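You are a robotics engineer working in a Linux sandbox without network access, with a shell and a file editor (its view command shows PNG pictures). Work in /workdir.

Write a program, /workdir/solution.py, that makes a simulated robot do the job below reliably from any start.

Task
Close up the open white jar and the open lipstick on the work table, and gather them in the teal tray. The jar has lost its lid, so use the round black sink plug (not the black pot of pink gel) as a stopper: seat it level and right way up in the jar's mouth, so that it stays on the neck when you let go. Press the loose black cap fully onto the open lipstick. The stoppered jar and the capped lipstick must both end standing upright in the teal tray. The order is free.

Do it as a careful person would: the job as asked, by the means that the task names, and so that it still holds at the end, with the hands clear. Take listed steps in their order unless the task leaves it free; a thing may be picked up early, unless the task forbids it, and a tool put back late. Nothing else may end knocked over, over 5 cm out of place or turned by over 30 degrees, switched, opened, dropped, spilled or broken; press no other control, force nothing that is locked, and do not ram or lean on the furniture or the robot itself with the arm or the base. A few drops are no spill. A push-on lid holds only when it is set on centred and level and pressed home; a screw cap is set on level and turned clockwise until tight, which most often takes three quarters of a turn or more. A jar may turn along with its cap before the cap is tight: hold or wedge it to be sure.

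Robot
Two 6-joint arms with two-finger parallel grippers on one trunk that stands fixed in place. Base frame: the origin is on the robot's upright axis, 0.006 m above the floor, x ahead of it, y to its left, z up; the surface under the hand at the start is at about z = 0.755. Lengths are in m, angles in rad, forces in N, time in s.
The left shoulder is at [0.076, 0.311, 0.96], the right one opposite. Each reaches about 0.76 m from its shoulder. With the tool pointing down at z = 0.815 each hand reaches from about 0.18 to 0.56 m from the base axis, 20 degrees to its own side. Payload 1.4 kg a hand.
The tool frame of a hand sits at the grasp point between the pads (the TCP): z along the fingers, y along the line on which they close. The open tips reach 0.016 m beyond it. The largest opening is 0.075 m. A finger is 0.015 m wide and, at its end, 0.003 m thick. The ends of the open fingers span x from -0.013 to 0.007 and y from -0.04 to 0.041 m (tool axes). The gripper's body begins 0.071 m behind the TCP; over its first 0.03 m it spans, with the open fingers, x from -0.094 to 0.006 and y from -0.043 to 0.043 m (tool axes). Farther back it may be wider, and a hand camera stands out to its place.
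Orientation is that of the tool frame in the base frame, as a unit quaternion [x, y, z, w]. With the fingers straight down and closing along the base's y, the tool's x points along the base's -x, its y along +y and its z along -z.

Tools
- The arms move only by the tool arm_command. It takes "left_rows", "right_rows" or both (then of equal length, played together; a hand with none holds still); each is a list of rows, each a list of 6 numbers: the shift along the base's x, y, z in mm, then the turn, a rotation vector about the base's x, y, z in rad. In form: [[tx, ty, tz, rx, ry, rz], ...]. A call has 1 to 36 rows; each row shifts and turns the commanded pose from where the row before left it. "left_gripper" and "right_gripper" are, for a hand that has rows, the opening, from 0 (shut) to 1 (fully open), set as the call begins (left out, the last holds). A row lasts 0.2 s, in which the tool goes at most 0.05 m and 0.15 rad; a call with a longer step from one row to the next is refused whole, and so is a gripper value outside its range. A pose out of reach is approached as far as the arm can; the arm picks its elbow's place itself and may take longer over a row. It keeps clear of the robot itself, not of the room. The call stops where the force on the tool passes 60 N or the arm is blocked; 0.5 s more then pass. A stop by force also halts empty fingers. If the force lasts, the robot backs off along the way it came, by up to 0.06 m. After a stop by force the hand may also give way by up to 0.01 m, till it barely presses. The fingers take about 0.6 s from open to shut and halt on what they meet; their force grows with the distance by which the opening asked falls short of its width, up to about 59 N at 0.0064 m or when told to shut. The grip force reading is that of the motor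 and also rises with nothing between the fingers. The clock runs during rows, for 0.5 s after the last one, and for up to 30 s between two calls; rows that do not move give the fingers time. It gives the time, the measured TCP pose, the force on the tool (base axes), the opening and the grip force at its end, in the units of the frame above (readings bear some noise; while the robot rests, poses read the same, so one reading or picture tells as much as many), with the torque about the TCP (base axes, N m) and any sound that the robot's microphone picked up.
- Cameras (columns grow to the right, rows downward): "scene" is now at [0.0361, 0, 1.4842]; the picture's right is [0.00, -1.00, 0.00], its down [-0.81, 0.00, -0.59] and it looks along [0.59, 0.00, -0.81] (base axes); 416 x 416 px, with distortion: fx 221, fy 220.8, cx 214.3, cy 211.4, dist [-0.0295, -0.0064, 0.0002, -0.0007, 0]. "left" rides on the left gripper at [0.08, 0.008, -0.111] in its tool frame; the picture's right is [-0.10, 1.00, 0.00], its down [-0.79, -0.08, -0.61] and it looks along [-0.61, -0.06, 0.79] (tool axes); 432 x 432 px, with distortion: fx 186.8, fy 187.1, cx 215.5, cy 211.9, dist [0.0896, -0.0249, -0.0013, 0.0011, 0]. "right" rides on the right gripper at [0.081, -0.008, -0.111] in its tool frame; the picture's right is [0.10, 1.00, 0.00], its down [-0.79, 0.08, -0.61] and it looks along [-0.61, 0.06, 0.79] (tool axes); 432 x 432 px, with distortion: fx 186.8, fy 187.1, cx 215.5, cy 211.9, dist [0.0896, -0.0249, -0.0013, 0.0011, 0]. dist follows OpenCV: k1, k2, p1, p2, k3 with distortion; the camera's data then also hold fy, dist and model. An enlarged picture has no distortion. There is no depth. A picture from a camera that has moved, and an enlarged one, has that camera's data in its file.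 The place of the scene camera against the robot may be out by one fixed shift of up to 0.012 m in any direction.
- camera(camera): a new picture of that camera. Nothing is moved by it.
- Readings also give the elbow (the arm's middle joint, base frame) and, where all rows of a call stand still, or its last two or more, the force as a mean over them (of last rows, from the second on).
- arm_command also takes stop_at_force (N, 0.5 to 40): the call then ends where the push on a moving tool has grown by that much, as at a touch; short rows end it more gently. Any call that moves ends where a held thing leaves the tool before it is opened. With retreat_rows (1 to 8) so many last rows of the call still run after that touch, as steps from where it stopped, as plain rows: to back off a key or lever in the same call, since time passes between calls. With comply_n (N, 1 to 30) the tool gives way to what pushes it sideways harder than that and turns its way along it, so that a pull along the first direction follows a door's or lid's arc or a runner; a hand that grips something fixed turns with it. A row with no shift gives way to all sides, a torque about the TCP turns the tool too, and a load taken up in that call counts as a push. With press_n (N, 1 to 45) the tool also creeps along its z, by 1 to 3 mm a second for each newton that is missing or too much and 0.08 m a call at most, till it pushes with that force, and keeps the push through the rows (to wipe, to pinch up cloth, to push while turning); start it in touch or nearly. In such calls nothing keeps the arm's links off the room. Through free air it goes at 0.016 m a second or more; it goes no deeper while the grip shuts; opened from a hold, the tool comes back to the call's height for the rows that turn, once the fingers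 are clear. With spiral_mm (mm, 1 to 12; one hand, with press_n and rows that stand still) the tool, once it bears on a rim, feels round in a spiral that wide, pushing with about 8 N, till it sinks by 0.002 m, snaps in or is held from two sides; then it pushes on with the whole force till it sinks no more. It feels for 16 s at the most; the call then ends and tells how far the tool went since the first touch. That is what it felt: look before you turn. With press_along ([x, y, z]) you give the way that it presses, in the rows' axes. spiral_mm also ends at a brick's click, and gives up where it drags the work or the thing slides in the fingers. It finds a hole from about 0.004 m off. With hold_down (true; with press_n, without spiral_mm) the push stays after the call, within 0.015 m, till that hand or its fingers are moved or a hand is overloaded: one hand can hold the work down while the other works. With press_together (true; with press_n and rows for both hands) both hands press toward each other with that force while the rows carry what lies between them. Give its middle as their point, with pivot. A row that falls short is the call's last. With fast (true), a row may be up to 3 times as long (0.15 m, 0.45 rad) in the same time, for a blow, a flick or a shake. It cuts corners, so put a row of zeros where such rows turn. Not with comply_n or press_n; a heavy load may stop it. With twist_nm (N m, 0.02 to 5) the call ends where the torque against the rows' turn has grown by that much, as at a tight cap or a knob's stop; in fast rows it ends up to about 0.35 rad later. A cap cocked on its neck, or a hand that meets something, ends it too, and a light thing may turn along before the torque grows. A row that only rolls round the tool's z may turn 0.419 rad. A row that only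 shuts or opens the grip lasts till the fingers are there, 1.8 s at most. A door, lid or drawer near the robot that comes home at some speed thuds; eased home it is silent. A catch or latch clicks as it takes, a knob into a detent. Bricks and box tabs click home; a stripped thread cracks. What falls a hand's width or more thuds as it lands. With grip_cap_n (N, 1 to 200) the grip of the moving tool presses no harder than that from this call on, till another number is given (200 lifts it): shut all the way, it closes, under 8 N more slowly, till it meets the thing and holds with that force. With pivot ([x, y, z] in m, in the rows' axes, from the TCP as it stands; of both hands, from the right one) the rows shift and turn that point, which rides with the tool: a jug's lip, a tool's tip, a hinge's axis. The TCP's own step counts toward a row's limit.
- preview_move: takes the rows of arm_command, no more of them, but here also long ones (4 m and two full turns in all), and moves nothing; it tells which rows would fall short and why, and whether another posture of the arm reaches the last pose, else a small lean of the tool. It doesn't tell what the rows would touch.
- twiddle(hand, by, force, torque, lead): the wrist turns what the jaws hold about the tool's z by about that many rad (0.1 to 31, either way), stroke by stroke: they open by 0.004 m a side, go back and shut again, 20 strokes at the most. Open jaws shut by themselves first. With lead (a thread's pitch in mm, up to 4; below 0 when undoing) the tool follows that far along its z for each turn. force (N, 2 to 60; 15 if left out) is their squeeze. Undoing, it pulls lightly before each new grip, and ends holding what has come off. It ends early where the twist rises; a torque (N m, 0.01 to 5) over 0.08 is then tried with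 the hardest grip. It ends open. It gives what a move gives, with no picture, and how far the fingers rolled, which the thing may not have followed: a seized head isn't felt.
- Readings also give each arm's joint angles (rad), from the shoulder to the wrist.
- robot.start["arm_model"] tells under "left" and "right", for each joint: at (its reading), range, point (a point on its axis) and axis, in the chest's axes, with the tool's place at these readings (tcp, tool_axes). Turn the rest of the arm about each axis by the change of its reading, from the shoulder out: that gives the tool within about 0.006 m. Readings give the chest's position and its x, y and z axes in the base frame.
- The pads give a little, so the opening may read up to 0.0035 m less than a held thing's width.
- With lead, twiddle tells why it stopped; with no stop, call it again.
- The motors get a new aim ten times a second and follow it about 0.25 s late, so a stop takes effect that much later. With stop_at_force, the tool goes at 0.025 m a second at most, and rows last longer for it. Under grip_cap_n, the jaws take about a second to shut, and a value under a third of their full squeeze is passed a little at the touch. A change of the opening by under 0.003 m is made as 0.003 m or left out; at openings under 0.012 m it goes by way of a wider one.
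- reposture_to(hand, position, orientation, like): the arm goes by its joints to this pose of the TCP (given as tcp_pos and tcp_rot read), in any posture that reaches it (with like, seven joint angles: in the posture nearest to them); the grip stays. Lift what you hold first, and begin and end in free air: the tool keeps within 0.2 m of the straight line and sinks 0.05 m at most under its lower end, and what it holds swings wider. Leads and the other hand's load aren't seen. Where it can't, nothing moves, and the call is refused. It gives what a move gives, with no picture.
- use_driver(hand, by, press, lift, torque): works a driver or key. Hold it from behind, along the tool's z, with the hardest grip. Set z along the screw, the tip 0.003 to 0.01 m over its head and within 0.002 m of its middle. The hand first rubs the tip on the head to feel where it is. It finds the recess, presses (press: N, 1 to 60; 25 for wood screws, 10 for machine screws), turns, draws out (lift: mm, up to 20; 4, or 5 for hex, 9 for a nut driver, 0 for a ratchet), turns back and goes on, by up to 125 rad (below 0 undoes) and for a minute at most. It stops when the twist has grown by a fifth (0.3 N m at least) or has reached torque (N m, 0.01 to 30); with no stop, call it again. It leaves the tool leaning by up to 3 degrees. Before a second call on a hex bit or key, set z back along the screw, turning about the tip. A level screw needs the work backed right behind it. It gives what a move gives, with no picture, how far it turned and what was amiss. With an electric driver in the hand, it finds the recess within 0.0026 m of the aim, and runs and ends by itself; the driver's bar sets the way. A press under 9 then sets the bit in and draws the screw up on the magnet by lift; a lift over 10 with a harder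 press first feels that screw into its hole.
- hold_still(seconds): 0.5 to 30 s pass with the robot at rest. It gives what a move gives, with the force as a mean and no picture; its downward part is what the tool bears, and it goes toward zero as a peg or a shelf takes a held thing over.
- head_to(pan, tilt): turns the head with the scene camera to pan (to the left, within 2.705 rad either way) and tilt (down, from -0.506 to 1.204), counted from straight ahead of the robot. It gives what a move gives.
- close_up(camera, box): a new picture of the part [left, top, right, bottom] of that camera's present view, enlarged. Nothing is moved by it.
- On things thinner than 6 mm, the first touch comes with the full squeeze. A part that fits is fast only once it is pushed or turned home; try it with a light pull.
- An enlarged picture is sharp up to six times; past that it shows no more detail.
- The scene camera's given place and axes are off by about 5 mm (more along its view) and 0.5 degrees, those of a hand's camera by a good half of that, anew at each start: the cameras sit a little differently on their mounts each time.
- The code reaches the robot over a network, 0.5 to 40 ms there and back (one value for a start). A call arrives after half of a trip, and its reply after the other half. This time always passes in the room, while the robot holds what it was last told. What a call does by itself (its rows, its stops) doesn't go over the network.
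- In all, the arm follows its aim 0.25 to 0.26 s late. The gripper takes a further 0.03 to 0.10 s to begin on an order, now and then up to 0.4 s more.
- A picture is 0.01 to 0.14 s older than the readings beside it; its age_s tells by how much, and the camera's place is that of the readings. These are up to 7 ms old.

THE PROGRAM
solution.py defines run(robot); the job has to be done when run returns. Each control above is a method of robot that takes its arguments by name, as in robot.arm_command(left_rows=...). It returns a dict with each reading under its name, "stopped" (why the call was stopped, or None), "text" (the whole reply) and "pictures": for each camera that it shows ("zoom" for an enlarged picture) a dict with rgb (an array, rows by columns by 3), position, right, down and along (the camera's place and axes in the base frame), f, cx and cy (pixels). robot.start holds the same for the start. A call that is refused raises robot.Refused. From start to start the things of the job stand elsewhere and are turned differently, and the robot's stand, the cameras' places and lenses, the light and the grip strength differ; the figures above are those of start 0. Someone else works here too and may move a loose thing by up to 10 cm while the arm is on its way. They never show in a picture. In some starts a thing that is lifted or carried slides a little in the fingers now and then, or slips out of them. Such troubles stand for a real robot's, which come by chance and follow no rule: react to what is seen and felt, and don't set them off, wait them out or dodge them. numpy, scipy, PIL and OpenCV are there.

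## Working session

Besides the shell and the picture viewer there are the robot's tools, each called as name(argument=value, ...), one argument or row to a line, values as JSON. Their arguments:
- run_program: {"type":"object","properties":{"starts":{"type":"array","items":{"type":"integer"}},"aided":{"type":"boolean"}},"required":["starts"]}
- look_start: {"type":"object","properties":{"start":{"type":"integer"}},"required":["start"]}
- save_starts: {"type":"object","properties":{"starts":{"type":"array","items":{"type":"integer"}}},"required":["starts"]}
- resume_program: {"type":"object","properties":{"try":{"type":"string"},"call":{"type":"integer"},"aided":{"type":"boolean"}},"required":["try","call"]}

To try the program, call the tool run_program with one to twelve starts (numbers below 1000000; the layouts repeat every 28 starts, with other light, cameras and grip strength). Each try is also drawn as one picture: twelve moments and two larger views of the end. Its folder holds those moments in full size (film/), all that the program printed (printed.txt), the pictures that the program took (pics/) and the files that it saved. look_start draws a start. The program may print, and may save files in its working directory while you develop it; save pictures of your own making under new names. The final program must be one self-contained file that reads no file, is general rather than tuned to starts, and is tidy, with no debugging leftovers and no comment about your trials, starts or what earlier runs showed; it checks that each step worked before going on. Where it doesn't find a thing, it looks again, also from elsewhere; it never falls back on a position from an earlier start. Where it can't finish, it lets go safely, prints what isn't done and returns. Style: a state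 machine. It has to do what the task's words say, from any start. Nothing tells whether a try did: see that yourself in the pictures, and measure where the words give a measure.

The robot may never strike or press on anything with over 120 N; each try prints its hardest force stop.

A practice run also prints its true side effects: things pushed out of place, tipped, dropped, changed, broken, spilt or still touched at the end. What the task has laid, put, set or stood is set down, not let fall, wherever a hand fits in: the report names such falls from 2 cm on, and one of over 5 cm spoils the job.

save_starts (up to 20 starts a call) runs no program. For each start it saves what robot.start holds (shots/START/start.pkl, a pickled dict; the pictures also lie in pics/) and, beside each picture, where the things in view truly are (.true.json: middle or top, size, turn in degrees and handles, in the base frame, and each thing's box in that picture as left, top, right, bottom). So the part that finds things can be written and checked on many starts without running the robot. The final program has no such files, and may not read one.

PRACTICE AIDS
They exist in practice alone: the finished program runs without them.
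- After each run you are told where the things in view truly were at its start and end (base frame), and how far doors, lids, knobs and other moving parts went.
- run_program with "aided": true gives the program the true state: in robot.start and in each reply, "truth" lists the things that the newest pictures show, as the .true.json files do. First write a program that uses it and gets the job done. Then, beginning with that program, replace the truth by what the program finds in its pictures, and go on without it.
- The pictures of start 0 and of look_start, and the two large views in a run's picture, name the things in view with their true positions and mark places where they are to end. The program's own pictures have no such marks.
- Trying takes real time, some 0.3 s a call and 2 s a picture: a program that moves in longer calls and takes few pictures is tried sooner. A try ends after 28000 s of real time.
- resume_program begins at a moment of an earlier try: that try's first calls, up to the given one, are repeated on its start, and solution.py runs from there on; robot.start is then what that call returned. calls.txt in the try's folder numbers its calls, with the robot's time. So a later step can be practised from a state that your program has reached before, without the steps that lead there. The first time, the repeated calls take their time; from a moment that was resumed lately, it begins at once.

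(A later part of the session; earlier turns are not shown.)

run_program(
  starts=[1100,1101,1102,1103,1104,1105,1106,1107,1108,1109],
  aided=true,
)

```text
start 1100: the program ran to its end; ended at 222 s after 326 calls; force stops 0; side effects: none; picture: runs/045_start1100/film.png
truly, at the start (base frame, m): lipstick middle [0.506, 0.049, 0.793], turned -146.0 degrees; nail remover jar middle [0.442, -0.135, 0.8], turned -35.0 degrees; teal sorting tray top [0.365, 0.027, 0.764], turned -72.0 degrees; plug middle [0.34, -0.158, 0.774], turned 179.0 degrees; sorting tray middle [0.365, 0.027, 0.77], turned -72.0 degrees; lipstick cap middle [0.461, 0.173, 0.782], turned 85.0 degrees; settled polish bottle middle [0.583, -0.149, 0.797], turned -95.0 degrees; settled polish bottle middle [0.578, -0.199, 0.797], turned -95.0 degrees; settled polish bottle middle [0.587, -0.1, 0.797], turned -95.0 degrees; badge blank middle [0.583, -0.26, 0.764], turned -95.0 degrees; filled resin mould middle [0.605, -0.011, 0.767], turned 93.0 degrees; badge blank middle [0.576, -0.335, 0.764], turned -95.0 degrees; remover tin lid middle [0.679, -0.188, 0.784], turned to -0.0 degrees (shut 0.0, open 105.0); badge blank middle [0.569, -0.409, 0.764], turned -95.0 degrees; polish remover tin middle [0.68, -0.188, 0.77], turned -95.0 degrees; used tip bar middle [0.596, 0.11, 0.769], turned 91.0 degrees
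truly, at the end (base frame, m): lipstick middle [0.352, 0.066, 0.797], turned -131.0 degrees; nail remover jar middle [0.372, 0.006, 0.804], turned -3.0 degrees; teal sorting tray top [0.365, 0.027, 0.764], turned -72.0 degrees; plug middle [0.371, 0.005, 0.858], turned -163.0 degrees; silver ring middle [0.56, -0.509, 0.764], turned 85.0 degrees; badge blank middle [0.569, -0.409, 0.764], turned -95.0 degrees; silver bangle middle [0.554, -0.584, 0.766], turned 85.0 degrees
truly, parts that move: remover tin lid turns from 0 (shut) to 105 (open) degrees: -0 at the start, -0 to -0 on the way, -0 at the end; electric nail file switch slides from 0 (shut) to 12 (open) mm: 0 at the start, 0 to 0 on the way, 0 at the end
[326] done
cpu 22 {'lip': (352, 66, 797, -131, 0), 'jar': (372, 6, 804, -3, 0), 'plug': (371, 5, 858, -163, 0), 'tray': (365, 27, 770, -72, 0), 'cap': (352, 66, 817, 48, 0)}

start 1101: the program ran to its end; ended at 286 s after 455 calls; force stops 0; side effects: none; picture: runs/045_start1101/film.png
truly, at the start (base frame, m): lipstick middle [0.515, 0.175, 0.797], turned -178.0 degrees; nail remover jar middle [0.528, 0.018, 0.804], turned -158.0 degrees; teal sorting tray top [0.411, 0.026, 0.767], turned 89.0 degrees; plug middle [0.487, -0.151, 0.777], turned 147.0 degrees; sorting tray middle [0.411, 0.026, 0.774], turned 89.0 degrees; lipstick cap middle [0.455, 0.184, 0.786], turned 93.0 degrees; settled polish bottle middle [0.619, -0.067, 0.801], turned -87.0 degrees; settled polish bottle middle [0.622, -0.117, 0.801], turned -87.0 degrees; painted tip bar middle [0.585, 0.372, 0.773], turned 87.0 degrees; settled polish bottle middle [0.625, -0.167, 0.801], turned -87.0 degrees; filled resin mould middle [0.624, 0.023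, 0.771], turned 101.0 degrees
truly, at the end (base frame, m): lipstick middle [0.41, 0.068, 0.801], turned 150.0 degrees; nail remover jar middle [0.411, 0.0, 0.808], turned -116.0 degrees; teal sorting tray top [0.411, 0.026, 0.767], turned 89.0 degrees; plug middle [0.411, 0.0, 0.861], turned -167.0 degrees; painted tip bar middle [0.585, 0.372, 0.773], turned 87.0 degrees
truly, parts that move: electric nail file switch slides from 0 (shut) to 12 (open) mm: 0 at the start, 0 to 0 on the way, 0 at the end; remover tin lid turns from 0 (shut) to 105 (open) degrees: -0 at the start, -0 to -0 on the way, -0 at the end
[316] approach: the jar is not where it was
[455] done
cpu 32 {'lip': (410, 68, 801, 150, 0), 'jar': (411, 0, 808, -116, 0), 'plug': (411, 0, 861, -167, 0), 'tray': (411, 26, 774, 89, 0), 'cap': (410, 68, 820, 58, 0)}

start 1102: the program ran to its end; ended at 228 s after 358 calls; force stops 0; side effects: none; picture: runs/045_start1102/film.png
truly, at the start (base frame, m): lipstick middle [0.498, 0.168, 0.796], turned -41.0 degrees; nail remover jar middle [0.508, -0.102, 0.803], turned -97.0 degrees; teal sorting tray top [0.374, -0.019, 0.767], turned 124.0 degrees; plug middle [0.34, -0.168, 0.777], turned -127.0 degrees; sorting tray middle [0.374, -0.019, 0.773], turned 124.0 degrees; settled polish bottle middle [0.605, -0.136, 0.8], turned -91.0 degrees; settled polish bottle middle [0.604, -0.186, 0.8], turned -91.0 degrees; settled polish bottle middle [0.604, -0.236, 0.8], turned -91.0 degrees; lipstick cap middle [0.458, 0.126, 0.785], turned 89.0 degrees; filled resin mould middle [0.616, -0.046, 0.77], turned 97.0 degrees; painted tip bar middle [0.599, 0.304, 0.772], turned 83.0 degrees; used tip bar middle [0.597,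 0.074, 0.772], turned 95.0 degrees
truly, at the end (base frame, m): lipstick middle [0.35, 0.016, 0.8], turned -57.0 degrees; nail remover jar middle [0.391, -0.04, 0.807], turned -63.0 degrees; teal sorting tray top [0.374, -0.019, 0.767], turned 124.0 degrees; plug middle [0.39, -0.04, 0.861], turned -121.0 degrees; badge blank middle [0.612, -0.446, 0.767], turned -91.0 degrees
truly, parts that move: electric nail file switch slides from 0 (shut) to 12 (open) mm: 0 at the start, 0 to 0 on the way, 0 at the end; remover tin lid turns from 0 (shut) to 105 (open) degrees: -0 at the start, -0 to -0 on the way, -0 at the end
[358] done
cpu 23 {'lip': (350, 16, 800, -57, 0), 'jar': (391, -40, 807, -63, 0), 'plug': (390, -40, 861, -121, 0), 'tray': (374, -19, 773, 124, 0), 'cap': (350, 16, 820, 34, 0)}

start 1103: the program ran to its end; ended at 209 s after 274 calls; force stops 0; side effects: none; picture: runs/045_start1103/film.png
truly, at the start (base frame, m): lipstick middle [0.525, 0.25, 0.799], turned -62.0 degrees; nail remover jar middle [0.543, -0.113, 0.806], turned 59.0 degrees; teal sorting tray top [0.415, -0.061, 0.769], turned 76.0 degrees; plug middle [0.439, -0.195, 0.779], turned -138.0 degrees; sorting tray middle [0.415, -0.061, 0.776], turned 76.0 degrees; lipstick cap middle [0.485, 0.19, 0.788], turned 90.0 degrees; painted tip bar middle [0.627, 0.369, 0.775], turned 84.0 degrees
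truly, at the end (base frame, m): lipstick middle [0.428, -0.019, 0.803], turned -132.0 degrees; nail remover jar middle [0.409, -0.082, 0.81], turned 77.0 degrees; teal sorting tray top [0.415, -0.061, 0.769], turned 76.0 degrees; plug middle [0.409, -0.082, 0.863], turned -121.0 degrees
truly, parts that move: electric nail file switch slides from 0 (shut) to 12 (open) mm: 0 at the start, 0 to 0 on the way, 0 at the end; remover tin lid turns from 0 (shut) to 105 (open) degrees: -0 at the start, -0 to -0 on the way, -0 at the end
[274] done
cpu 20 {'lip': (428, -19, 803, -132, 0), 'jar': (409, -82, 810, 77, 0), 'plug': (409, -82, 863, -121, 0), 'tray': (415, -61, 776, 76, 0), 'cap': (428, -19, 822, 45, 0)}

start 1104: the program ran to its end; ended at 222 s after 290 calls; force stops 0; side effects: none; picture: runs/045_start1104/film.png
truly, at the start (base frame, m): lipstick middle [0.537, 0.161, 0.792], turned -21.0 degrees; nail remover jar middle [0.498, -0.077, 0.799], turned 65.0 degrees; teal sorting tray top [0.321, -0.028, 0.762], turned -126.0 degrees; plug middle [0.419, -0.144, 0.772], turned 103.0 degrees; sorting tray middle [0.321, -0.028, 0.769], turned -126.0 degrees; settled polish bottle middle [0.469, -0.25, 0.796], turned -130.0 degrees; settled polish bottle middle [0.501, -0.212, 0.796], turned -130.0 degrees; badge blank middle [0.437, -0.302, 0.763], turned -130.0 degrees; badge blank middle [0.389, -0.36, 0.763], turned -130.0 degrees; settled polish bottle middle [0.533, -0.174, 0.796], turned -130.0 degrees; badge blank middle [0.34, -0.417, 0.763], turned -130.0 degrees; remover tin lid middle [0.557, -0.299, 0.783], turned to -0.0 degrees (shut 0.0, open 105.0); polish remover tin middle [0.558, -0.3, 0.769], turned -130.0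 degrees; filled resin mould middle [0.599, -0.112, 0.766], turned 58.0 degrees; silver ring middle [0.276, -0.493, 0.763], turned 50.0 degrees; electric nail file switch middle [0.652, -0.183, 0.787], slid to 0.0 (shut 0.0, open 0.012)
truly, at the end (base frame, m): lipstick middle [0.297, -0.062, 0.796], turned -67.0 degrees; nail remover jar middle [0.335, -0.005, 0.803], turned 136.0 degrees; teal sorting tray top [0.321, -0.028, 0.762], turned -126.0 degrees; plug middle [0.334, -0.007, 0.856], turned 128.0 degrees; silver ring middle [0.276, -0.493, 0.763], turned 50.0 degrees; silver bangle middle [0.227, -0.55, 0.765], turned 50.0 degrees; badge blank middle [0.34, -0.417, 0.763], turned -130.0 degrees; steel cuff middle [0.179, -0.607, 0.769], turned 50.0 degrees; badge blank middle [0.389, -0.36, 0.763], turned -130.0 degrees; water beaker middle [0.417, -0.574, 0.809], turned -130.0 degrees; cleaning sponge middle [0.297, -0.63, 0.773]; ultrasonic cleaner start button middle [0.486, -0.488, 0.8], slid to -0.0 (shut 0.0, open 0.002); badge blank middle [0.437, -0.302, 0.763], turned -130.0 degrees; mobile phone middle [0.144, -0.71, 0.763], turned -130.0 degrees; settled polish bottle middle [0.469, -0.25, 0.796], turned -130.0 degrees; ultrasonic cleaner lid middle [0.582, -0.531, 0.849], turned to -0.0 degrees (shut 0.0, open 100.0)
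truly, parts that move: remover tin lid turns from 0 (shut) to 105 (open) degrees: -0 at the start, -0 to -0 on the way, -0 at the end; electric nail file switch slides from 0 (shut) to 12 (open) mm: 0 at the start, 0 to 0 on the way, 0 at the end; ultrasonic cleaner start button slides from 0 (shut) to 2 (open) mm: -0 at the start, -0 to -0 on the way, -0 at the end; ultrasonic cleaner lid turns from 0 (shut) to 100 (open) degrees: -0 at the start, -0 to -0 on the way, -0 at the end
[290] done
cpu 21 {'lip': (297, -62, 796, -67, 0), 'jar': (335, -5, 803, 136, 0), 'plug': (334, -7, 856, 128, 0), 'tray': (321, -28, 769, -126, 0), 'cap': (297, -62, 815, 24, 0)}

start 1105: the program ran to its end; ended at 290 s after 412 calls; force stops 0; side effects: none; picture: runs/045_start1105/film.png
truly, at the start (base frame, m): lipstick middle [0.54, 0.179, 0.794], turned 26.0 degrees; nail remover jar middle [0.518, 0.03, 0.801], turned -68.0 degrees; teal sorting tray top [0.396, 0.003, 0.765], turned 82.0 degrees; plug middle [0.47, -0.136, 0.775], turned 2.0 degrees; sorting tray middle [0.396, 0.003, 0.771], turned 82.0 degrees; lipstick cap middle [0.452, 0.201, 0.783], turned 95.0 degrees; painted tip bar middle [0.574, 0.394, 0.77], turned 89.0 degrees; settled polish bottle middle [0.626, -0.043, 0.798], turned -85.0 degrees; settled polish bottle middle [0.631, -0.093, 0.798], turned -85.0 degrees; settled polish bottle middle [0.636, -0.143, 0.798], turned -85.0 degrees
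truly, at the end (base frame, m): lipstick middle [0.39, -0.037, 0.798], turned 36.0 degrees; nail remover jar middle [0.401, 0.024, 0.805], turned -82.0 degrees; teal sorting tray top [0.396, 0.003, 0.765], turned 82.0 degrees; plug middle [0.402, 0.024, 0.859], turned 11.0 degrees; painted tip bar middle [0.574, 0.394, 0.77], turned 89.0 degrees
truly, parts that move: electric nail file switch slides from 0 (shut) to 12 (open) mm: 0 at the start, 0 to 0 on the way, 0 at the end; remover tin lid turns from 0 (shut) to 105 (open) degrees: -0 at the start, -0 to -0 on the way, -0 at the end
[261] approach: the jar is not where it was
[412] done
cpu 30 {'lip': (390, -37, 798, 36, 0), 'jar': (401, 24, 805, -82, 0), 'plug': (402, 24, 859, 11, 0), 'tray': (396, 3, 771, 82, 0), 'cap': (390, -37, 818, 37, 0)}

start 1106: the program ran to its end; ended at 237 s after 347 calls; force stops 0; side effects: none; picture: runs/045_start1106/film.png
truly, at the start (base frame, m): lipstick middle [0.444, 0.05, 0.801], turned -141.0 degrees; nail remover jar middle [0.525, -0.109, 0.808], turned 163.0 degrees; teal sorting tray top [0.382, -0.044, 0.772], turned -13.0 degrees; plug middle [0.416, -0.18, 0.782], turned -104.0 degrees; lipstick cap middle [0.458, 0.116, 0.79], turned 87.0 degrees; sorting tray middle [0.382, -0.044, 0.778], turned -13.0 degrees; settled polish bottle middle [0.591, -0.202, 0.805], turned -93.0 degrees; used tip bar middle [0.595, 0.059, 0.777], turned 93.0 degrees; settled polish bottle middle [0.594, -0.152, 0.805], turned -93.0 degrees; bare tip bar middle [0.602, 0.173, 0.777], turned 87.0 degrees; settled polish bottle middle [0.588, -0.252, 0.805], turned -93.0 degrees; filled resin mould middle [0.609, -0.062, 0.775], turned 95.0 degrees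; used tip bar middle [0.64, 0.056, 0.777], turned 96.0 degrees; bare tip bar middle [0.646, 0.171, 0.777], turned 90.0 degrees; badge blank middle [0.595, -0.312, 0.772], turned -93.0 degrees; painted tip bar middle [0.608, 0.288, 0.777], turned 81.0 degrees
truly, at the end (base frame, m): lipstick middle [0.341, -0.036, 0.805], turned -150.0 degrees; nail remover jar middle [0.41, -0.047, 0.812], turned -179.0 degrees; teal sorting tray top [0.382, -0.044, 0.772], turned -13.0 degrees; plug middle [0.41, -0.048, 0.866], turned -102.0 degrees; badge blank middle [0.587, -0.462, 0.772], turned -93.0 degrees; silver ring middle [0.581, -0.562, 0.772], turned 87.0 degrees; badge blank middle [0.591, -0.387, 0.772], turned -93.0 degrees
truly, parts that move: electric nail file switch slides from 0 (shut) to 12 (open) mm: 0 at the start, 0 to 0 on the way, 0 at the end; remover tin lid turns from 0 (shut) to 105 (open) degrees: -0 at the start, -0 to -0 on the way, -0 at the end
[276] approach: the plug is not where it was
[347] done
cpu 24 {'lip': (341, -36, 805, -150, 0), 'jar': (410, -47, 812, -179, 0), 'plug': (410, -48, 866, -102, 0), 'tray': (382, -44, 778, -13, 0), 'cap': (341, -36, 825, 33, 0)}

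start 1107: the program ran to its end; ended at 221 s after 292 calls; force stops 0; side effects: none; picture: runs/045_start1107/film.png
truly, at the start (base frame, m): lipstick middle [0.432, 0.104, 0.786], turned -111.0 degrees; nail remover jar middle [0.498, -0.082, 0.793], turned -32.0 degrees; teal sorting tray top [0.305, 0.068, 0.757], turned -85.0 degrees; plug middle [0.314, -0.122, 0.767], turned -167.0 degrees; lipstick cap middle [0.393, 0.2, 0.775], turned 95.0 degrees; sorting tray middle [0.305, 0.068, 0.763], turned -85.0 degrees; used tip bar middle [0.538, 0.163, 0.762], turned 101.0 degrees; settled polish bottle middle [0.572, -0.095, 0.79], turned -85.0 degrees; settled polish bottle middle [0.567, -0.045, 0.79], turned -85.0 degrees; settled polish bottle middle [0.577, -0.145, 0.79], turned -85.0 degrees; bare tip bar middle [0.527, 0.278, 0.762], turned 95.0 degrees; used tip bar middle [0.582, 0.167, 0.762], turned 104.0 degrees; badge blank middle [0.593, -0.203, 0.757], turned -85.0 degrees; bare tip bar middle [0.571, 0.282, 0.762], turned 98.0 degrees; filled resin mould middle [0.569, 0.046, 0.76], turned 103.0 degrees; painted tip bar middle [0.516, 0.392, 0.762], turned 89.0 degrees
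truly, at the end (base frame, m): lipstick middle [0.305, 0.108, 0.79], turned -131.0 degrees; nail remover jar middle [0.304, 0.041, 0.797], turned -28.0 degrees; teal sorting tray top [0.305, 0.068, 0.757], turned -85.0 degrees; plug middle [0.304, 0.04, 0.851], turned -147.0 degrees; painted tip bar middle [0.516, 0.392, 0.762], turned 89.0 degrees; lipstick cap middle [0.305, 0.108, 0.81], turned 50.0 degrees; painted tip bar middle [0.56, 0.396, 0.762], turned 92.0 degrees; bare tip bar middle [0.527, 0.278, 0.762], turned 95.0 degrees; sorting tray middle [0.305, 0.068, 0.763], turned -85.0 degrees; bare tip bar middle [0.571, 0.282, 0.762], turned 98.0 degrees
truly, parts that move: remover tin lid turns from 0 (shut) to 105 (open) degrees: -0 at the start, -0 to -0 on the way, -0 at the end; electric nail file switch slides from 0 (shut) to 12 (open) mm: 0 at the start, 0 to 0 on the way, 0 at the end
[163] approach: the jar is not where it was
[292] done
cpu 25 {'lip': (305, 108, 790, -131, 0), 'jar': (304, 41, 797, -28, 0), 'plug': (304, 40, 851, -147, 0), 'tray': (305, 68, 763, -85, 0), 'cap': (305, 108, 810, 50, 0)}

start 1108: the program ran to its end; ended at 223 s after 289 calls; force stops 0; side effects: none; picture: runs/045_start1108/film.png
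truly, at the start (base frame, m): lipstick middle [0.496, 0.033, 0.79], turned -60.0 degrees; nail remover jar middle [0.499, -0.111, 0.797], turned -141.0 degrees; teal sorting tray top [0.353, -0.012, 0.76], turned -119.0 degrees; plug middle [0.379, -0.151, 0.77], turned -74.0 degrees; lipstick cap middle [0.452, 0.152, 0.779], turned 86.0 degrees; sorting tray middle [0.353, -0.012, 0.767], turned -119.0 degrees; settled polish bottle middle [0.586, -0.117, 0.794], turned -94.0 degrees; settled polish bottle middle [0.583, -0.167, 0.794], turned -94.0 degrees; settled polish bottle middle [0.58, -0.217, 0.794], turned -94.0 degrees; used tip bar middle [0.589, 0.093, 0.766], turned 92.0 degrees; bare tip bar middle [0.596, 0.208, 0.766], turned 86.0 degrees; filled resin mould middle [0.602, -0.028, 0.764], turned 94.0 degrees; badge blank middle [0.586, -0.278, 0.761], turned -94.0 degrees; used tip bar middle [0.634, 0.09, 0.766], turned 95.0 degrees; bare tip bar middle [0.641, 0.205, 0.766], turned 89.0 degrees; badge blank middle [0.581, -0.352, 0.761], turned -94.0 degrees
truly, at the end (base frame, m): lipstick middle [0.374, 0.025, 0.794], turned -42.0 degrees; nail remover jar middle [0.343, -0.032, 0.801], turned -107.0 degrees; teal sorting tray top [0.353, -0.012, 0.76], turned -119.0 degrees; plug middle [0.343, -0.032, 0.854], turned -56.0 degrees; badge blank middle [0.576, -0.427, 0.761], turned -94.0 degrees; silver ring middle [0.57, -0.527, 0.761], turned 86.0 degrees
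truly, parts that move: remover tin lid turns from 0 (shut) to 105 (open) degrees: -0 at the start, -0 to -0 on the way, -0 at the end; electric nail file switch slides from 0 (shut) to 12 (open) mm: 0 at the start, 0 to 0 on the way, 0 at the end
[289] done
cpu 22 {'lip': (374, 25, 794, -42, 0), 'jar': (343, -32, 801, -107, 0), 'plug': (343, -32, 854, -56, 0), 'tray': (353, -12, 767, -119, 0), 'cap': (374, 25, 813, 46, 0)}

start 1109: the program ran to its end; ended at 209 s after 287 calls; force stops 0; side effects: none; picture: runs/045_start1109/film.png
truly, at the start (base frame, m): lipstick middle [0.387, -0.001, 0.803], turned 62.0 degrees; nail remover jar middle [0.467, -0.199, 0.81], turned -128.0 degrees; teal sorting tray top [0.321, -0.113, 0.773], turned 145.0 degrees; plug middle [0.326, -0.268, 0.783], turned -170.0 degrees; sorting tray middle [0.321, -0.113, 0.78], turned 145.0 degrees; settled polish bottle middle [0.529, -0.3, 0.807], turned -97.0 degrees; settled polish bottle middle [0.534, -0.25, 0.807], turned -97.0 degrees; settled polish bottle middle [0.54, -0.201, 0.807], turned -97.0 degrees; badge blank middle [0.531, -0.361, 0.774], turned -97.0 degrees; badge blank middle [0.522, -0.435, 0.774], turned -97.0 degrees; filled resin mould middle [0.561, -0.112, 0.777], turned 91.0 degrees; remover tin lid middle [0.629, -0.292, 0.794], turned to -0.0 degrees (shut 0.0, open 105.0); polish remover tin middle [0.63, -0.292, 0.78], turned -97.0 degrees; badge blank middle [0.513, -0.51, 0.774], turned -97.0 degrees; painted tip bar middle [0.583, 0.237, 0.779], turned 77.0 degrees; lipstick cap middle [0.423, 0.075, 0.792], turned 83.0 degrees
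truly, at the end (base frame, m): lipstick middle [0.286, -0.09, 0.807], turned 29.0 degrees; nail remover jar middle [0.343, -0.128, 0.814], turned -136.0 degrees; teal sorting tray top [0.322, -0.113, 0.773], turned 145.0 degrees; plug middle [0.343, -0.128, 0.867], turned -100.0 degrees; badge blank middle [0.513, -0.51, 0.774], turned -97.0 degrees; badge blank middle [0.522, -0.435, 0.774], turned -97.0 degrees; silver ring middle [0.501, -0.609, 0.774], turned 83.0 degrees; badge blank middle [0.531, -0.361, 0.774], turned -97.0 degrees; settled polish bottle middle [0.529, -0.3, 0.807], turned -97.0 degrees; lipstick cap middle [0.286, -0.09, 0.826], turned 24.0 degrees; silver bangle middle [0.492, -0.683, 0.776], turned 83.0 degrees; settled polish bottle middle [0.534, -0.25, 0.807], turned -97.0 degrees; sorting tray middle [0.322, -0.113, 0.78], turned 145.0 degrees
truly, parts that move: remover tin lid turns from 0 (shut) to 105 (open) degrees: -0 at the start, -0 to -0 on the way, -0 at the end; electric nail file switch slides from 0 (shut) to 12 (open) mm: 0 at the start, 0 to 0 on the way, 0 at the end
[222] approach: the plug is not where it was
[287] done
cpu 22 {'lip': (286, -90, 807, 29, 0), 'jar': (343, -128, 814, -136, 0), 'plug': (343, -128, 867, -100, 0), 'tray': (322, -113, 780, 145, 0), 'cap': (286, -90, 826, 24, 0)}
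```

```bash
cd /workdir && python3 dev/sum.py 045; for d in runs/045_start*; do echo -n "${d##*start} "; grep ' rest ' $d/notes.txt | sed 's/  */ /g' | paste -sd'|'; done
```

```text
1100 L(67,66) thr@167 hops1 F6 L(67,98) R(45,22) R(61,33) hops0 tilt4 | 250:sigh tray 0.67/0.50; 303:sigh jar 0.61/0.86
1101 L(36,75) thr@250 hops2 F12 L(79,66) R(33,28) R(36,28) R(61,48) hops0 tilt3 | 324:conf jar 0.00/0.08; 316:sigh jar 0.04/0.15
1102 L(21,83) thr@188 hops1 F12 L(96,97) R(27,16) R(43,37) hops0 tilt4 | 338:sigh jar 0.56/0.83; 305:conf jar 0.65/0.87
1103 L(26,97) thr@103 hops0 F9 L(90,89) R(47,26) R(24,43) hops0 tilt4 | 252:sigh jar 0.54/0.85; 250:sigh jar 0.55/0.91
1104 L(28,83) thr@119 hops0 F18 L(68,76) R(59,19) R(61,58) hops0 tilt4 | 44:load cap 0.68/0.56; 161:sigh tray 0.49/0.93
1105 L(41,78) thr@194 hops1 F18 L(76,75) L(36,29) L(15,31) R(35,39) hops1 tilt5 | 268:conf jar 0.00/0.06; 261:sigh jar 0.24/0.28
1106 L(12,41) thr@158 hops0 F6 L(40,98) R(55,23) R(44,45) R(39,40) hops0 tilt4 | 276:sigh plug 0.00/0.04; 283:conf plug 0.00/0.02
1107 L(44,67) thr@103 hops0 F6 L(69,99) R(54,25) R(40,31) R(61,49) hops0 tilt3 | 170:conf jar 0.04/0.17; 163:sigh jar 0.16/0.27
1108 L(53,45) thr@115 hops0 F12 L(48,92) R(43,29) R(21,54) hops0 tilt2 | 176:conf capped 0.63/0.78; 265:sigh jar 0.59/0.87
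1109 L(27,55) thr@100 hops0 F12 L(55,95) R(57,21) R(44,37) R(61,34) hops0 tilt5 | 229:conf plug 0.00/0.01; 222:sigh plug 0.33/0.34
1100 215 rest [-0.1 0. -0.4] 1.46|265 rest [-0. 1.1 -1.2] 0.83|317 rest [ 1. -0.4 -0.2] 0.52
1101 299 rest [ 0.1 0.9 -1.1] 0.90|378 rest [-0.5 0.5 -0.4] 0.29|446 rest [ 0.6 -0.8 -0.5] 0.30
1102 239 rest [0.8 0.1 1.1] 0.43|297 rest [-1.3 0.2 -0.4] 0.36|350 rest [ 1.3 -0.7 -0.2] 0.79
1103 153 rest [-2.1 1.1 -0.7] 0.64|212 rest [ 1.5 -0.6 -1.5] 0.32|266 rest [-0.1 -1.2 0.2] 0.36
1104 173 rest [ 0. -0.1 -1.1] 1.23|227 rest [-0. -0.8 -0.6] 1.05|281 rest [1.3 0.3 0.1] 1.12
1105 248 rest [ 0.1 -0.3 -1.5] 0.93|324 rest [-2. 0.8 -3.5] 2.60|403 rest [-0.7 0. -0. ] 0.73
1106 205 rest [-0.2 2. -0.1] 1.77|261 rest [-1.8 -0.6 -1.4] 0.63|338 rest [-0.3 -0.1 -0.2] 0.71
1107 149 rest [-1.7 0.9 -3.4] 0.97|229 rest [ 0.2 -0. 0.8] 0.22|283 rest [ 1. -0.6 -0. ] 0.61
1108 170 rest [-0.1 1. -1. ] 0.37|226 rest [-1. -1.6 -0.4] 0.47|281 rest [ 0.6 -0.9 -0.5] 0.90
1109 150 rest [ 0.5 0.8 -0.2] 0.55|209 rest [ 1.2 0.5 -1.3] 0.67|279 rest [-0.8 -0.2 -0.3] 0.02
```

run_program(
  starts=[1110,1111,1112,1113,1114,1115,1116,1117,1118],
  aided=true,
)

```text
start 1110: the program ran to its end; ended at 226 s after 302 calls; force stops 0; side effects: none; picture: runs/046_start1110/film.png
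truly, at the start (base frame, m): lipstick middle [0.512, 0.232, 0.794], turned -70.0 degrees; nail remover jar middle [0.508, 0.009, 0.801], turned -68.0 degrees; teal sorting tray top [0.363, 0.047, 0.765], turned 86.0 degrees; plug middle [0.489, -0.117, 0.775], turned -170.0 degrees; sorting tray middle [0.363, 0.047, 0.771], turned 86.0 degrees; lipstick cap middle [0.439, 0.219, 0.783], turned 96.0 degrees; settled polish bottle middle [0.615, -0.025, 0.798], turned -84.0 degrees; settled polish bottle middle [0.62, -0.074, 0.798], turned -84.0 degrees; settled polish bottle middle [0.625, -0.124, 0.798], turned -84.0 degrees; painted tip bar middle [0.56, 0.412, 0.77], turned 90.0 degrees; filled resin mould middle [0.616, 0.066, 0.768], turned 104.0 degrees
truly, at the end (base frame, m): lipstick middle [0.366, 0.09, 0.798], turned -123.0 degrees; nail remover jar middle [0.363, 0.023, 0.805], turned -58.0 degrees; teal sorting tray top [0.363, 0.047, 0.765], turned 86.0 degrees; plug middle [0.362, 0.021, 0.859], turned -161.0 degrees; painted tip bar middle [0.56, 0.412, 0.77], turned 90.0 degrees; painted tip bar middle [0.605, 0.417, 0.77], turned 93.0 degrees; lipstick cap middle [0.366, 0.09, 0.818], turned 55.0 degrees
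truly, parts that move: electric nail file switch slides from 0 (shut) to 12 (open) mm: 0 at the start, 0 to 0 on the way, 0 at the end; remover tin lid turns from 0 (shut) to 105 (open) degrees: -0 at the start, -0 to -0 on the way, -0 at the end
[302] done
cpu 23 {'lip': (366, 90, 798, -123, 0), 'jar': (363, 23, 805, -58, 0), 'plug': (362, 21, 859, -161, 0), 'tray': (363, 47, 771, 86, 0), 'cap': (366, 90, 818, 55, 0)}

start 1111: the program ran to its end; ended at 217 s after 293 calls; force stops 0; side effects: none; picture: runs/046_start1111/film.png
truly, at the start (base frame, m): lipstick middle [0.449, 0.192, 0.784], turned -68.0 degrees; nail remover jar middle [0.482, -0.065, 0.791], turned 4.0 degrees; teal sorting tray top [0.335, 0.06, 0.754], turned -95.0 degrees; plug middle [0.314, -0.181, 0.764], turned -164.0 degrees; sorting tray middle [0.335, 0.06, 0.761], turned -95.0 degrees; painted tip bar middle [0.514, 0.389, 0.76], turned 90.0 degrees; lipstick cap middle [0.394, 0.195, 0.773], turned 96.0 degrees; settled polish bottle middle [0.57, -0.047, 0.788], turned -84.0 degrees; settled polish bottle middle [0.576, -0.097, 0.788], turned -84.0 degrees; settled polish bottle middle [0.581, -0.147, 0.788], turned -84.0 degrees; painted tip bar middle [0.558, 0.394, 0.76], turned 93.0 degrees; filled resin mould middle [0.571, 0.043, 0.758], turned 104.0 degrees; bare tip bar middle [0.526, 0.275, 0.76], turned 96.0 degrees; used tip bar middle [0.538, 0.16, 0.76], turned 102.0 degrees; badge blank middle [0.597, -0.205, 0.755], turned -84.0 degrees; gel pot middle [0.615, 0.43, 0.762], turned 96.0 degrees
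truly, at the end (base frame, m): lipstick middle [0.346, 0.101, 0.788], turned -119.0 degrees; nail remover jar middle [0.339, 0.048, 0.795], turned 16.0 degrees; teal sorting tray top [0.336, 0.059, 0.754], turned -95.0 degrees; plug middle [0.338, 0.047, 0.848], turned -138.0 degrees; painted tip bar middle [0.514, 0.389, 0.76], turned 90.0 degrees; painted tip bar middle [0.558, 0.394, 0.76], turned 93.0 degrees; lipstick cap middle [0.346, 0.101, 0.807], turned 54.0 degrees; bare tip bar middle [0.526, 0.275, 0.76], turned 96.0 degrees
truly, parts that move: electric nail file switch slides from 0 (shut) to 12 (open) mm: 0 at the start, 0 to 0 on the way, 0 at the end; remover tin lid turns from 0 (shut) to 105 (open) degrees: -0 at the start, -0 to -0 on the way, -0 at the end
[293] done
cpu 23 {'lip': (346, 101, 788, -119, 0), 'jar': (339, 48, 795, 16, 0), 'plug': (338, 47, 848, -138, 0), 'tray': (336, 59, 761, -95, 0), 'cap': (346, 101, 807, 54, 0)}

start 1112: the program ran to its end; ended at 261 s after 425 calls; force stops 0; side effects: none; picture: runs/046_start1112/film.png
truly, at the start (base frame, m): lipstick middle [0.504, 0.071, 0.802], turned -115.0 degrees; nail remover jar middle [0.483, -0.018, 0.809], turned -52.0 degrees; teal sorting tray top [0.373, 0.001, 0.773], turned 88.0 degrees; plug middle [0.383, -0.203, 0.783], turned 58.0 degrees; sorting tray middle [0.373, 0.001, 0.779], turned 88.0 degrees; lipstick cap middle [0.449, 0.178, 0.791], turned 88.0 degrees; settled polish bottle middle [0.591, -0.086, 0.806], turned -92.0 degrees; settled polish bottle middle [0.589, -0.136, 0.806], turned -92.0 degrees; settled polish bottle middle [0.587, -0.186, 0.806], turned -92.0 degrees; filled resin mould middle [0.604, 0.003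, 0.776], turned 96.0 degrees; painted tip bar middle [0.595, 0.354, 0.778], turned 82.0 degrees; badge blank middle [0.595, -0.247, 0.773], turned -92.0 degrees; used tip bar middle [0.587, 0.124, 0.778], turned 94.0 degrees
truly, at the end (base frame, m): lipstick middle [0.376, 0.041, 0.806], turned -136.0 degrees; nail remover jar middle [0.373, -0.025, 0.813], turned -43.0 degrees; teal sorting tray top [0.373, 0.001, 0.773], turned 88.0 degrees; plug middle [0.372, -0.027, 0.867], turned 86.0 degrees; silver ring middle [0.587, -0.497, 0.773], turned 88.0 degrees
truly, parts that move: electric nail file switch slides from 0 (shut) to 12 (open) mm: 0 at the start, 0 to 0 on the way, 0 at the end; remover tin lid turns from 0 (shut) to 105 (open) degrees: -0 at the start, -0 to -0 on the way, -0 at the end
[425] done
cpu 28 {'lip': (376, 41, 806, -136, 0), 'jar': (373, -25, 813, -43, 0), 'plug': (372, -27, 867, 86, 0), 'tray': (373, 1, 779, 88, 0), 'cap': (376, 41, 826, 42, 0)}

start 1113: the program ran to its end; ended at 259 s after 413 calls; force stops 0; side effects: none; picture: runs/046_start1113/film.png
truly, at the start (base frame, m): lipstick middle [0.407, 0.295, 0.788], turned -179.0 degrees; nail remover jar middle [0.514, -0.073, 0.795], turned 160.0 degrees; teal sorting tray top [0.357, 0.102, 0.758], turned 130.0 degrees; plug middle [0.395, -0.111, 0.768], turned 129.0 degrees; lipstick cap middle [0.421, 0.242, 0.777], turned 95.0 degrees; sorting tray middle [0.357, 0.102, 0.765], turned 130.0 degrees; used tip bar middle [0.565, 0.203, 0.764], turned 101.0 degrees; bare tip bar middle [0.555, 0.318, 0.764], turned 95.0 degrees; used tip bar middle [0.61, 0.207, 0.764], turned 104.0 degrees; bare tip bar middle [0.6, 0.321, 0.764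], turned 98.0 degrees; settled polish bottle middle [0.596, -0.055, 0.792], turned -85.0 degrees; filled resin mould middle [0.595, 0.085, 0.762], turned 103.0 degrees; settled polish bottle middle [0.592, -0.005, 0.792], turned -85.0 degrees; painted tip bar middle [0.546, 0.432, 0.764], turned 89.0 degrees; settled polish bottle middle [0.6, -0.105, 0.792], turned -85.0 degrees; painted tip bar middle [0.591, 0.436, 0.764], turned 92.0 degrees
truly, at the end (base frame, m): lipstick middle [0.33, 0.137, 0.792], turned 144.0 degrees; nail remover jar middle [0.376, 0.087, 0.799], turned -158.0 degrees; teal sorting tray top [0.357, 0.102, 0.758], turned 130.0 degrees; plug middle [0.376, 0.086, 0.852], turned 156.0 degrees; lipstick cap middle [0.33, 0.137, 0.811], turned 54.0 degrees; painted tip bar middle [0.546, 0.432, 0.764], turned 89.0 degrees; bare tip bar middle [0.555, 0.318, 0.764], turned 95.0 degrees; painted tip bar middle [0.591, 0.436, 0.764], turned 92.0 degrees
truly, parts that move: electric nail file switch slides from 0 (shut) to 12 (open) mm: 0 at the start, 0 to 0 on the way, 0 at the end; remover tin lid turns from 0 (shut) to 105 (open) degrees: -0 at the start, -0 to -0 on the way, -0 at the end
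[413] done
cpu 27 {'lip': (330, 137, 792, 144, 0), 'jar': (376, 87, 799, -158, 0), 'plug': (376, 86, 852, 156, 0), 'tray': (357, 102, 765, 130, 0), 'cap': (330, 137, 811, 54, 0)}

start 1114: the program ran to its end; ended at 208 s after 280 calls; force stops 0; side effects: none; picture: runs/046_start1114/film.png
truly, at the start (base frame, m): lipstick middle [0.487, 0.112, 0.802], turned -93.0 degrees; nail remover jar middle [0.464, -0.044, 0.809], turned -26.0 degrees; teal sorting tray top [0.341, 0.011, 0.772], turned -110.0 degrees; plug middle [0.414, -0.24, 0.782], turned -90.0 degrees; sorting tray middle [0.341, 0.011, 0.779], turned -110.0 degrees; settled polish bottle middle [0.563, -0.165, 0.806], turned -95.0 degrees; settled polish bottle middle [0.559, -0.215, 0.806], turned -95.0 degrees; settled polish bottle middle [0.567, -0.115, 0.806], turned -95.0 degrees; badge blank middle [0.564, -0.276, 0.773], turned -95.0 degrees; filled resin mould middle [0.585, -0.027, 0.776], turned 93.0 degrees; badge blank middle [0.558, -0.35, 0.773], turned -95.0 degrees; lipstick cap middle [0.439, 0.156, 0.791], turned 85.0 degrees; painted tip bar middle [0.593, 0.324, 0.778], turned 79.0 degrees; remover tin lid middle [0.659, -0.203, 0.793], turned to -0.0 degrees (shut 0.0, open 105.0); polish remover tin middle [0.66, -0.203, 0.779], turned -95.0 degrees; used tip bar middle [0.574, 0.095, 0.778], turned 91.0 degrees
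truly, at the end (base frame, m): lipstick middle [0.358, 0.051, 0.806], turned -125.0 degrees; nail remover jar middle [0.334, -0.013, 0.813], turned -16.0 degrees; teal sorting tray top [0.343, 0.011, 0.772], turned -110.0 degrees; plug middle [0.332, -0.013, 0.866], turned -66.0 degrees; badge blank middle [0.552, -0.425, 0.773], turned -95.0 degrees; silver ring middle [0.544, -0.525, 0.773], turned 85.0 degrees; badge blank middle [0.558, -0.35, 0.773], turned -95.0 degrees; silver bangle middle [0.538, -0.6, 0.775], turned 85.0 degrees; badge blank middle [0.564, -0.276, 0.773], turned -95.0 degrees
truly, parts that move: remover tin lid turns from 0 (shut) to 105 (open) degrees: -0 at the start, -0 to -0 on the way, -0 at the end; electric nail file switch slides from 0 (shut) to 12 (open) mm: 0 at the start, 0 to 0 on the way, 0 at the end
[280] done
cpu 22 {'lip': (358, 51, 806, -125, 0), 'jar': (334, -13, 813, -16, 0), 'plug': (332, -13, 866, -66, 0), 'tray': (343, 11, 779, -110, 0), 'cap': (358, 51, 825, 54, 0)}

start 1115: the program ran to its end; ended at 262 s after 466 calls; force stops 0; side effects: none; picture: runs/046_start1115/film.png
truly, at the start (base frame, m): lipstick middle [0.4, 0.121, 0.785], turned -83.0 degrees; nail remover jar middle [0.399, -0.148, 0.792], turned -7.0 degrees; teal sorting tray top [0.366, -0.021, 0.755], turned -8.0 degrees; plug middle [0.339, -0.24, 0.765], turned -87.0 degrees; sorting tray middle [0.366, -0.021, 0.762], turned -8.0 degrees; settled polish bottle middle [0.593, -0.224, 0.789], turned -91.0 degrees; settled polish bottle middle [0.593, -0.174, 0.789], turned -91.0 degrees; settled polish bottle middle [0.594, -0.124, 0.789], turned -91.0 degrees; badge blank middle [0.602, -0.284, 0.756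], turned -91.0 degrees; lipstick cap middle [0.447, 0.138, 0.774], turned 89.0 degrees; painted tip bar middle [0.59, 0.316, 0.761], turned 83.0 degrees; filled resin mould middle [0.605, -0.034, 0.759], turned 97.0 degrees; badge blank middle [0.6, -0.434, 0.756], turned -91.0 degrees; remover tin lid middle [0.692, -0.205, 0.776], turned to -0.0 degrees (shut 0.0, open 105.0); polish remover tin middle [0.693, -0.205, 0.762], turned -91.0 degrees; painted tip bar middle [0.635, 0.315, 0.761], turned 86.0 degrees
truly, at the end (base frame, m): lipstick middle [0.322, -0.014, 0.789], turned -140.0 degrees; nail remover jar middle [0.392, -0.025, 0.796], turned -3.0 degrees; teal sorting tray top [0.366, -0.021, 0.755], turned -8.0 degrees; plug middle [0.391, -0.025, 0.849], turned -65.0 degrees
truly, parts that move: remover tin lid turns from 0 (shut) to 105 (open) degrees: -0 at the start, -0 to -0 on the way, -0 at the end; electric nail file switch slides from 0 (shut) to 12 (open) mm: 0 at the start, 0 to 0 on the way, 0 at the end
[466] done
cpu 29 {'lip': (322, -14, 789, -140, 0), 'jar': (392, -25, 796, -3, 0), 'plug': (391, -25, 849, -65, 0), 'tray': (366, -21, 762, -8, 0), 'cap': (322, -14, 808, 36, 0)}

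start 1116: the program ran to its end; ended at 230 s after 294 calls; force stops 0; side effects: none; picture: runs/046_start1116/film.png
truly, at the start (base frame, m): lipstick middle [0.46, 0.201, 0.791], turned 149.0 degrees; nail remover jar middle [0.481, 0.005, 0.798], turned 110.0 degrees; teal sorting tray top [0.317, 0.061, 0.762], turned 158.0 degrees; plug middle [0.354, -0.154, 0.772], turned -21.0 degrees; lipstick cap middle [0.385, 0.229, 0.78], turned 95.0 degrees; sorting tray middle [0.317, 0.061, 0.768], turned 158.0 degrees; used tip bar middle [0.529, 0.191, 0.767], turned 101.0 degrees; bare tip bar middle [0.519, 0.305, 0.767], turned 95.0 degrees; settled polish bottle middle [0.561, -0.067, 0.795], turned -85.0 degrees; settled polish bottle middle [0.565, -0.117, 0.795], turned -85.0 degrees; settled polish bottle middle [0.557, -0.017, 0.795], turned -85.0 degrees; used tip bar middle [0.574, 0.195, 0.767], turned 104.0 degrees; bare tip bar middle [0.564, 0.309, 0.767], turned 98.0 degrees; filled resin mould middle [0.559, 0.073, 0.765], turned 103.0 degrees; badge blank middle [0.58, -0.176, 0.762], turned -85.0 degrees; painted tip bar middle [0.509, 0.42, 0.767], turned 89.0 degrees
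truly, at the end (base frame, m): lipstick middle [0.278, 0.079, 0.795], turned 129.0 degrees; nail remover jar middle [0.341, 0.051, 0.802], turned 58.0 degrees; teal sorting tray top [0.317, 0.061, 0.762], turned 158.0 degrees; plug middle [0.34, 0.051, 0.856], turned 2.0 degrees; painted tip bar middle [0.509, 0.42, 0.767], turned 89.0 degrees; painted tip bar middle [0.554, 0.424, 0.767], turned 92.0 degrees; bare tip bar middle [0.519, 0.305, 0.767], turned 95.0 degrees; lipstick cap middle [0.278, 0.079, 0.815], turned 39.0 degrees
truly, parts that move: remover tin lid turns from 0 (shut) to 105 (open) degrees: -0 at the start, -0 to -0 on the way, -0 at the end; electric nail file switch slides from 0 (shut) to 12 (open) mm: 0 at the start, 0 to 0 on the way, 0 at the end
[173] approach: the jar is not where it was
[294] done
cpu 25 {'lip': (278, 79, 795, 129, 0), 'jar': (341, 51, 802, 58, 0), 'plug': (340, 51, 856, 2, 0), 'tray': (317, 61, 768, 158, 0), 'cap': (278, 79, 815, 39, 0)}

start 1117: the program ran to its end; ended at 242 s after 369 calls; force stops 0; side effects: none; picture: runs/046_start1117/film.png
truly, at the start (base frame, m): lipstick middle [0.44, 0.139, 0.787], turned 2.0 degrees; nail remover jar middle [0.506, -0.12, 0.794], turned 112.0 degrees; teal sorting tray top [0.367, -0.05, 0.758], turned -92.0 degrees; plug middle [0.445, -0.227, 0.768], turned 95.0 degrees; sorting tray middle [0.367, -0.05, 0.764], turned -92.0 degrees; settled polish bottle middle [0.608, -0.168, 0.791], turned -96.0 degrees; settled polish bottle middle [0.603, -0.218, 0.791], turned -96.0 degrees; lipstick cap middle [0.485, 0.105, 0.776], turned 84.0 degrees; settled polish bottle middle [0.598, -0.268, 0.791], turned -96.0 degrees; filled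 resin mould middle [0.627, -0.08, 0.761], turned 92.0 degrees; used tip bar middle [0.619, 0.041, 0.763], turned 90.0 degrees; painted tip bar middle [0.642, 0.27, 0.763], turned 78.0 degrees; badge blank middle [0.594, -0.403, 0.758], turned -96.0 degrees
truly, at the end (base frame, m): lipstick middle [0.366, -0.007, 0.791], turned -47.0 degrees; nail remover jar middle [0.365, -0.075, 0.798], turned 130.0 degrees; teal sorting tray top [0.368, -0.05, 0.758], turned -92.0 degrees; plug middle [0.365, -0.076, 0.852], turned 124.0 degrees; badge blank middle [0.587, -0.478, 0.758], turned -96.0 degrees; badge blank middle [0.594, -0.403, 0.758], turned -96.0 degrees
truly, parts that move: electric nail file switch slides from 0 (shut) to 12 (open) mm: 0 at the start, 0 to 0 on the way, 0 at the end; remover tin lid turns from 0 (shut) to 105 (open) degrees: -0 at the start, -0 to -0 on the way, -0 at the end
[369] done
cpu 25 {'lip': (366, -7, 791, -47, 0), 'jar': (365, -75, 798, 130, 0), 'plug': (365, -76, 852, 124, 0), 'tray': (368, -50, 764, -92, 0), 'cap': (366, -7, 811, 42, 0)}

start 1118: the program ran to its end; ended at 231 s after 373 calls; force stops 0; side effects: none; picture: runs/046_start1118/film.png
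truly, at the start (base frame, m): lipstick middle [0.405, 0.26, 0.79], turned 95.0 degrees; nail remover jar middle [0.518, 0.025, 0.797], turned -175.0 degrees; teal sorting tray top [0.378, 0.044, 0.761], turned 119.0 degrees; plug middle [0.389, -0.096, 0.771], turned 167.0 degrees; lipstick cap middle [0.426, 0.207, 0.779], turned 94.0 degrees; sorting tray middle [0.378, 0.044, 0.767], turned 119.0 degrees; bare tip bar middle [0.562, 0.281, 0.766], turned 94.0 degrees; used tip bar middle [0.569, 0.166, 0.766], turned 100.0 degrees; painted tip bar middle [0.555, 0.396, 0.766], turned 88.0 degrees; settled polish bottle middle [0.591, -0.043, 0.794], turned -86.0 degrees; bare tip bar middle [0.606, 0.284, 0.766], turned 97.0 degrees; settled polish bottle middle [0.595, -0.093, 0.794], turned -86.0 degrees; used tip bar middle [0.614, 0.169, 0.766], turned 103.0 degrees; settled polish bottle middle [0.598, -0.143, 0.794], turned -86.0 degrees; filled resin mould middle [0.596, 0.048, 0.764], turned 102.0 degrees; painted tip bar middle [0.599, 0.398, 0.766], turned 91.0 degrees
truly, at the end (base frame, m): lipstick middle [0.357, 0.081, 0.794], turned 58.0 degrees; nail remover jar middle [0.389, 0.024, 0.801], turned -129.0 degrees; teal sorting tray top [0.378, 0.044, 0.761], turned 119.0 degrees; plug middle [0.388, 0.023, 0.855], turned -179.0 degrees; painted tip bar middle [0.555, 0.396, 0.766], turned 88.0 degrees
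truly, parts that move: electric nail file switch slides from 0 (shut) to 12 (open) mm: 0 at the start, 0 to 0 on the way, 0 at the end; remover tin lid turns from 0 (shut) to 105 (open) degrees: -0 at the start, -0 to -0 on the way, -0 at the end
[373] done
cpu 25 {'lip': (357, 81, 794, 58, 0), 'jar': (389, 24, 801, -129, 0), 'plug': (388, 23, 855, -179, 0), 'tray': (378, 44, 767, 119, 0), 'cap': (357, 81, 814, 58, 0)}
```

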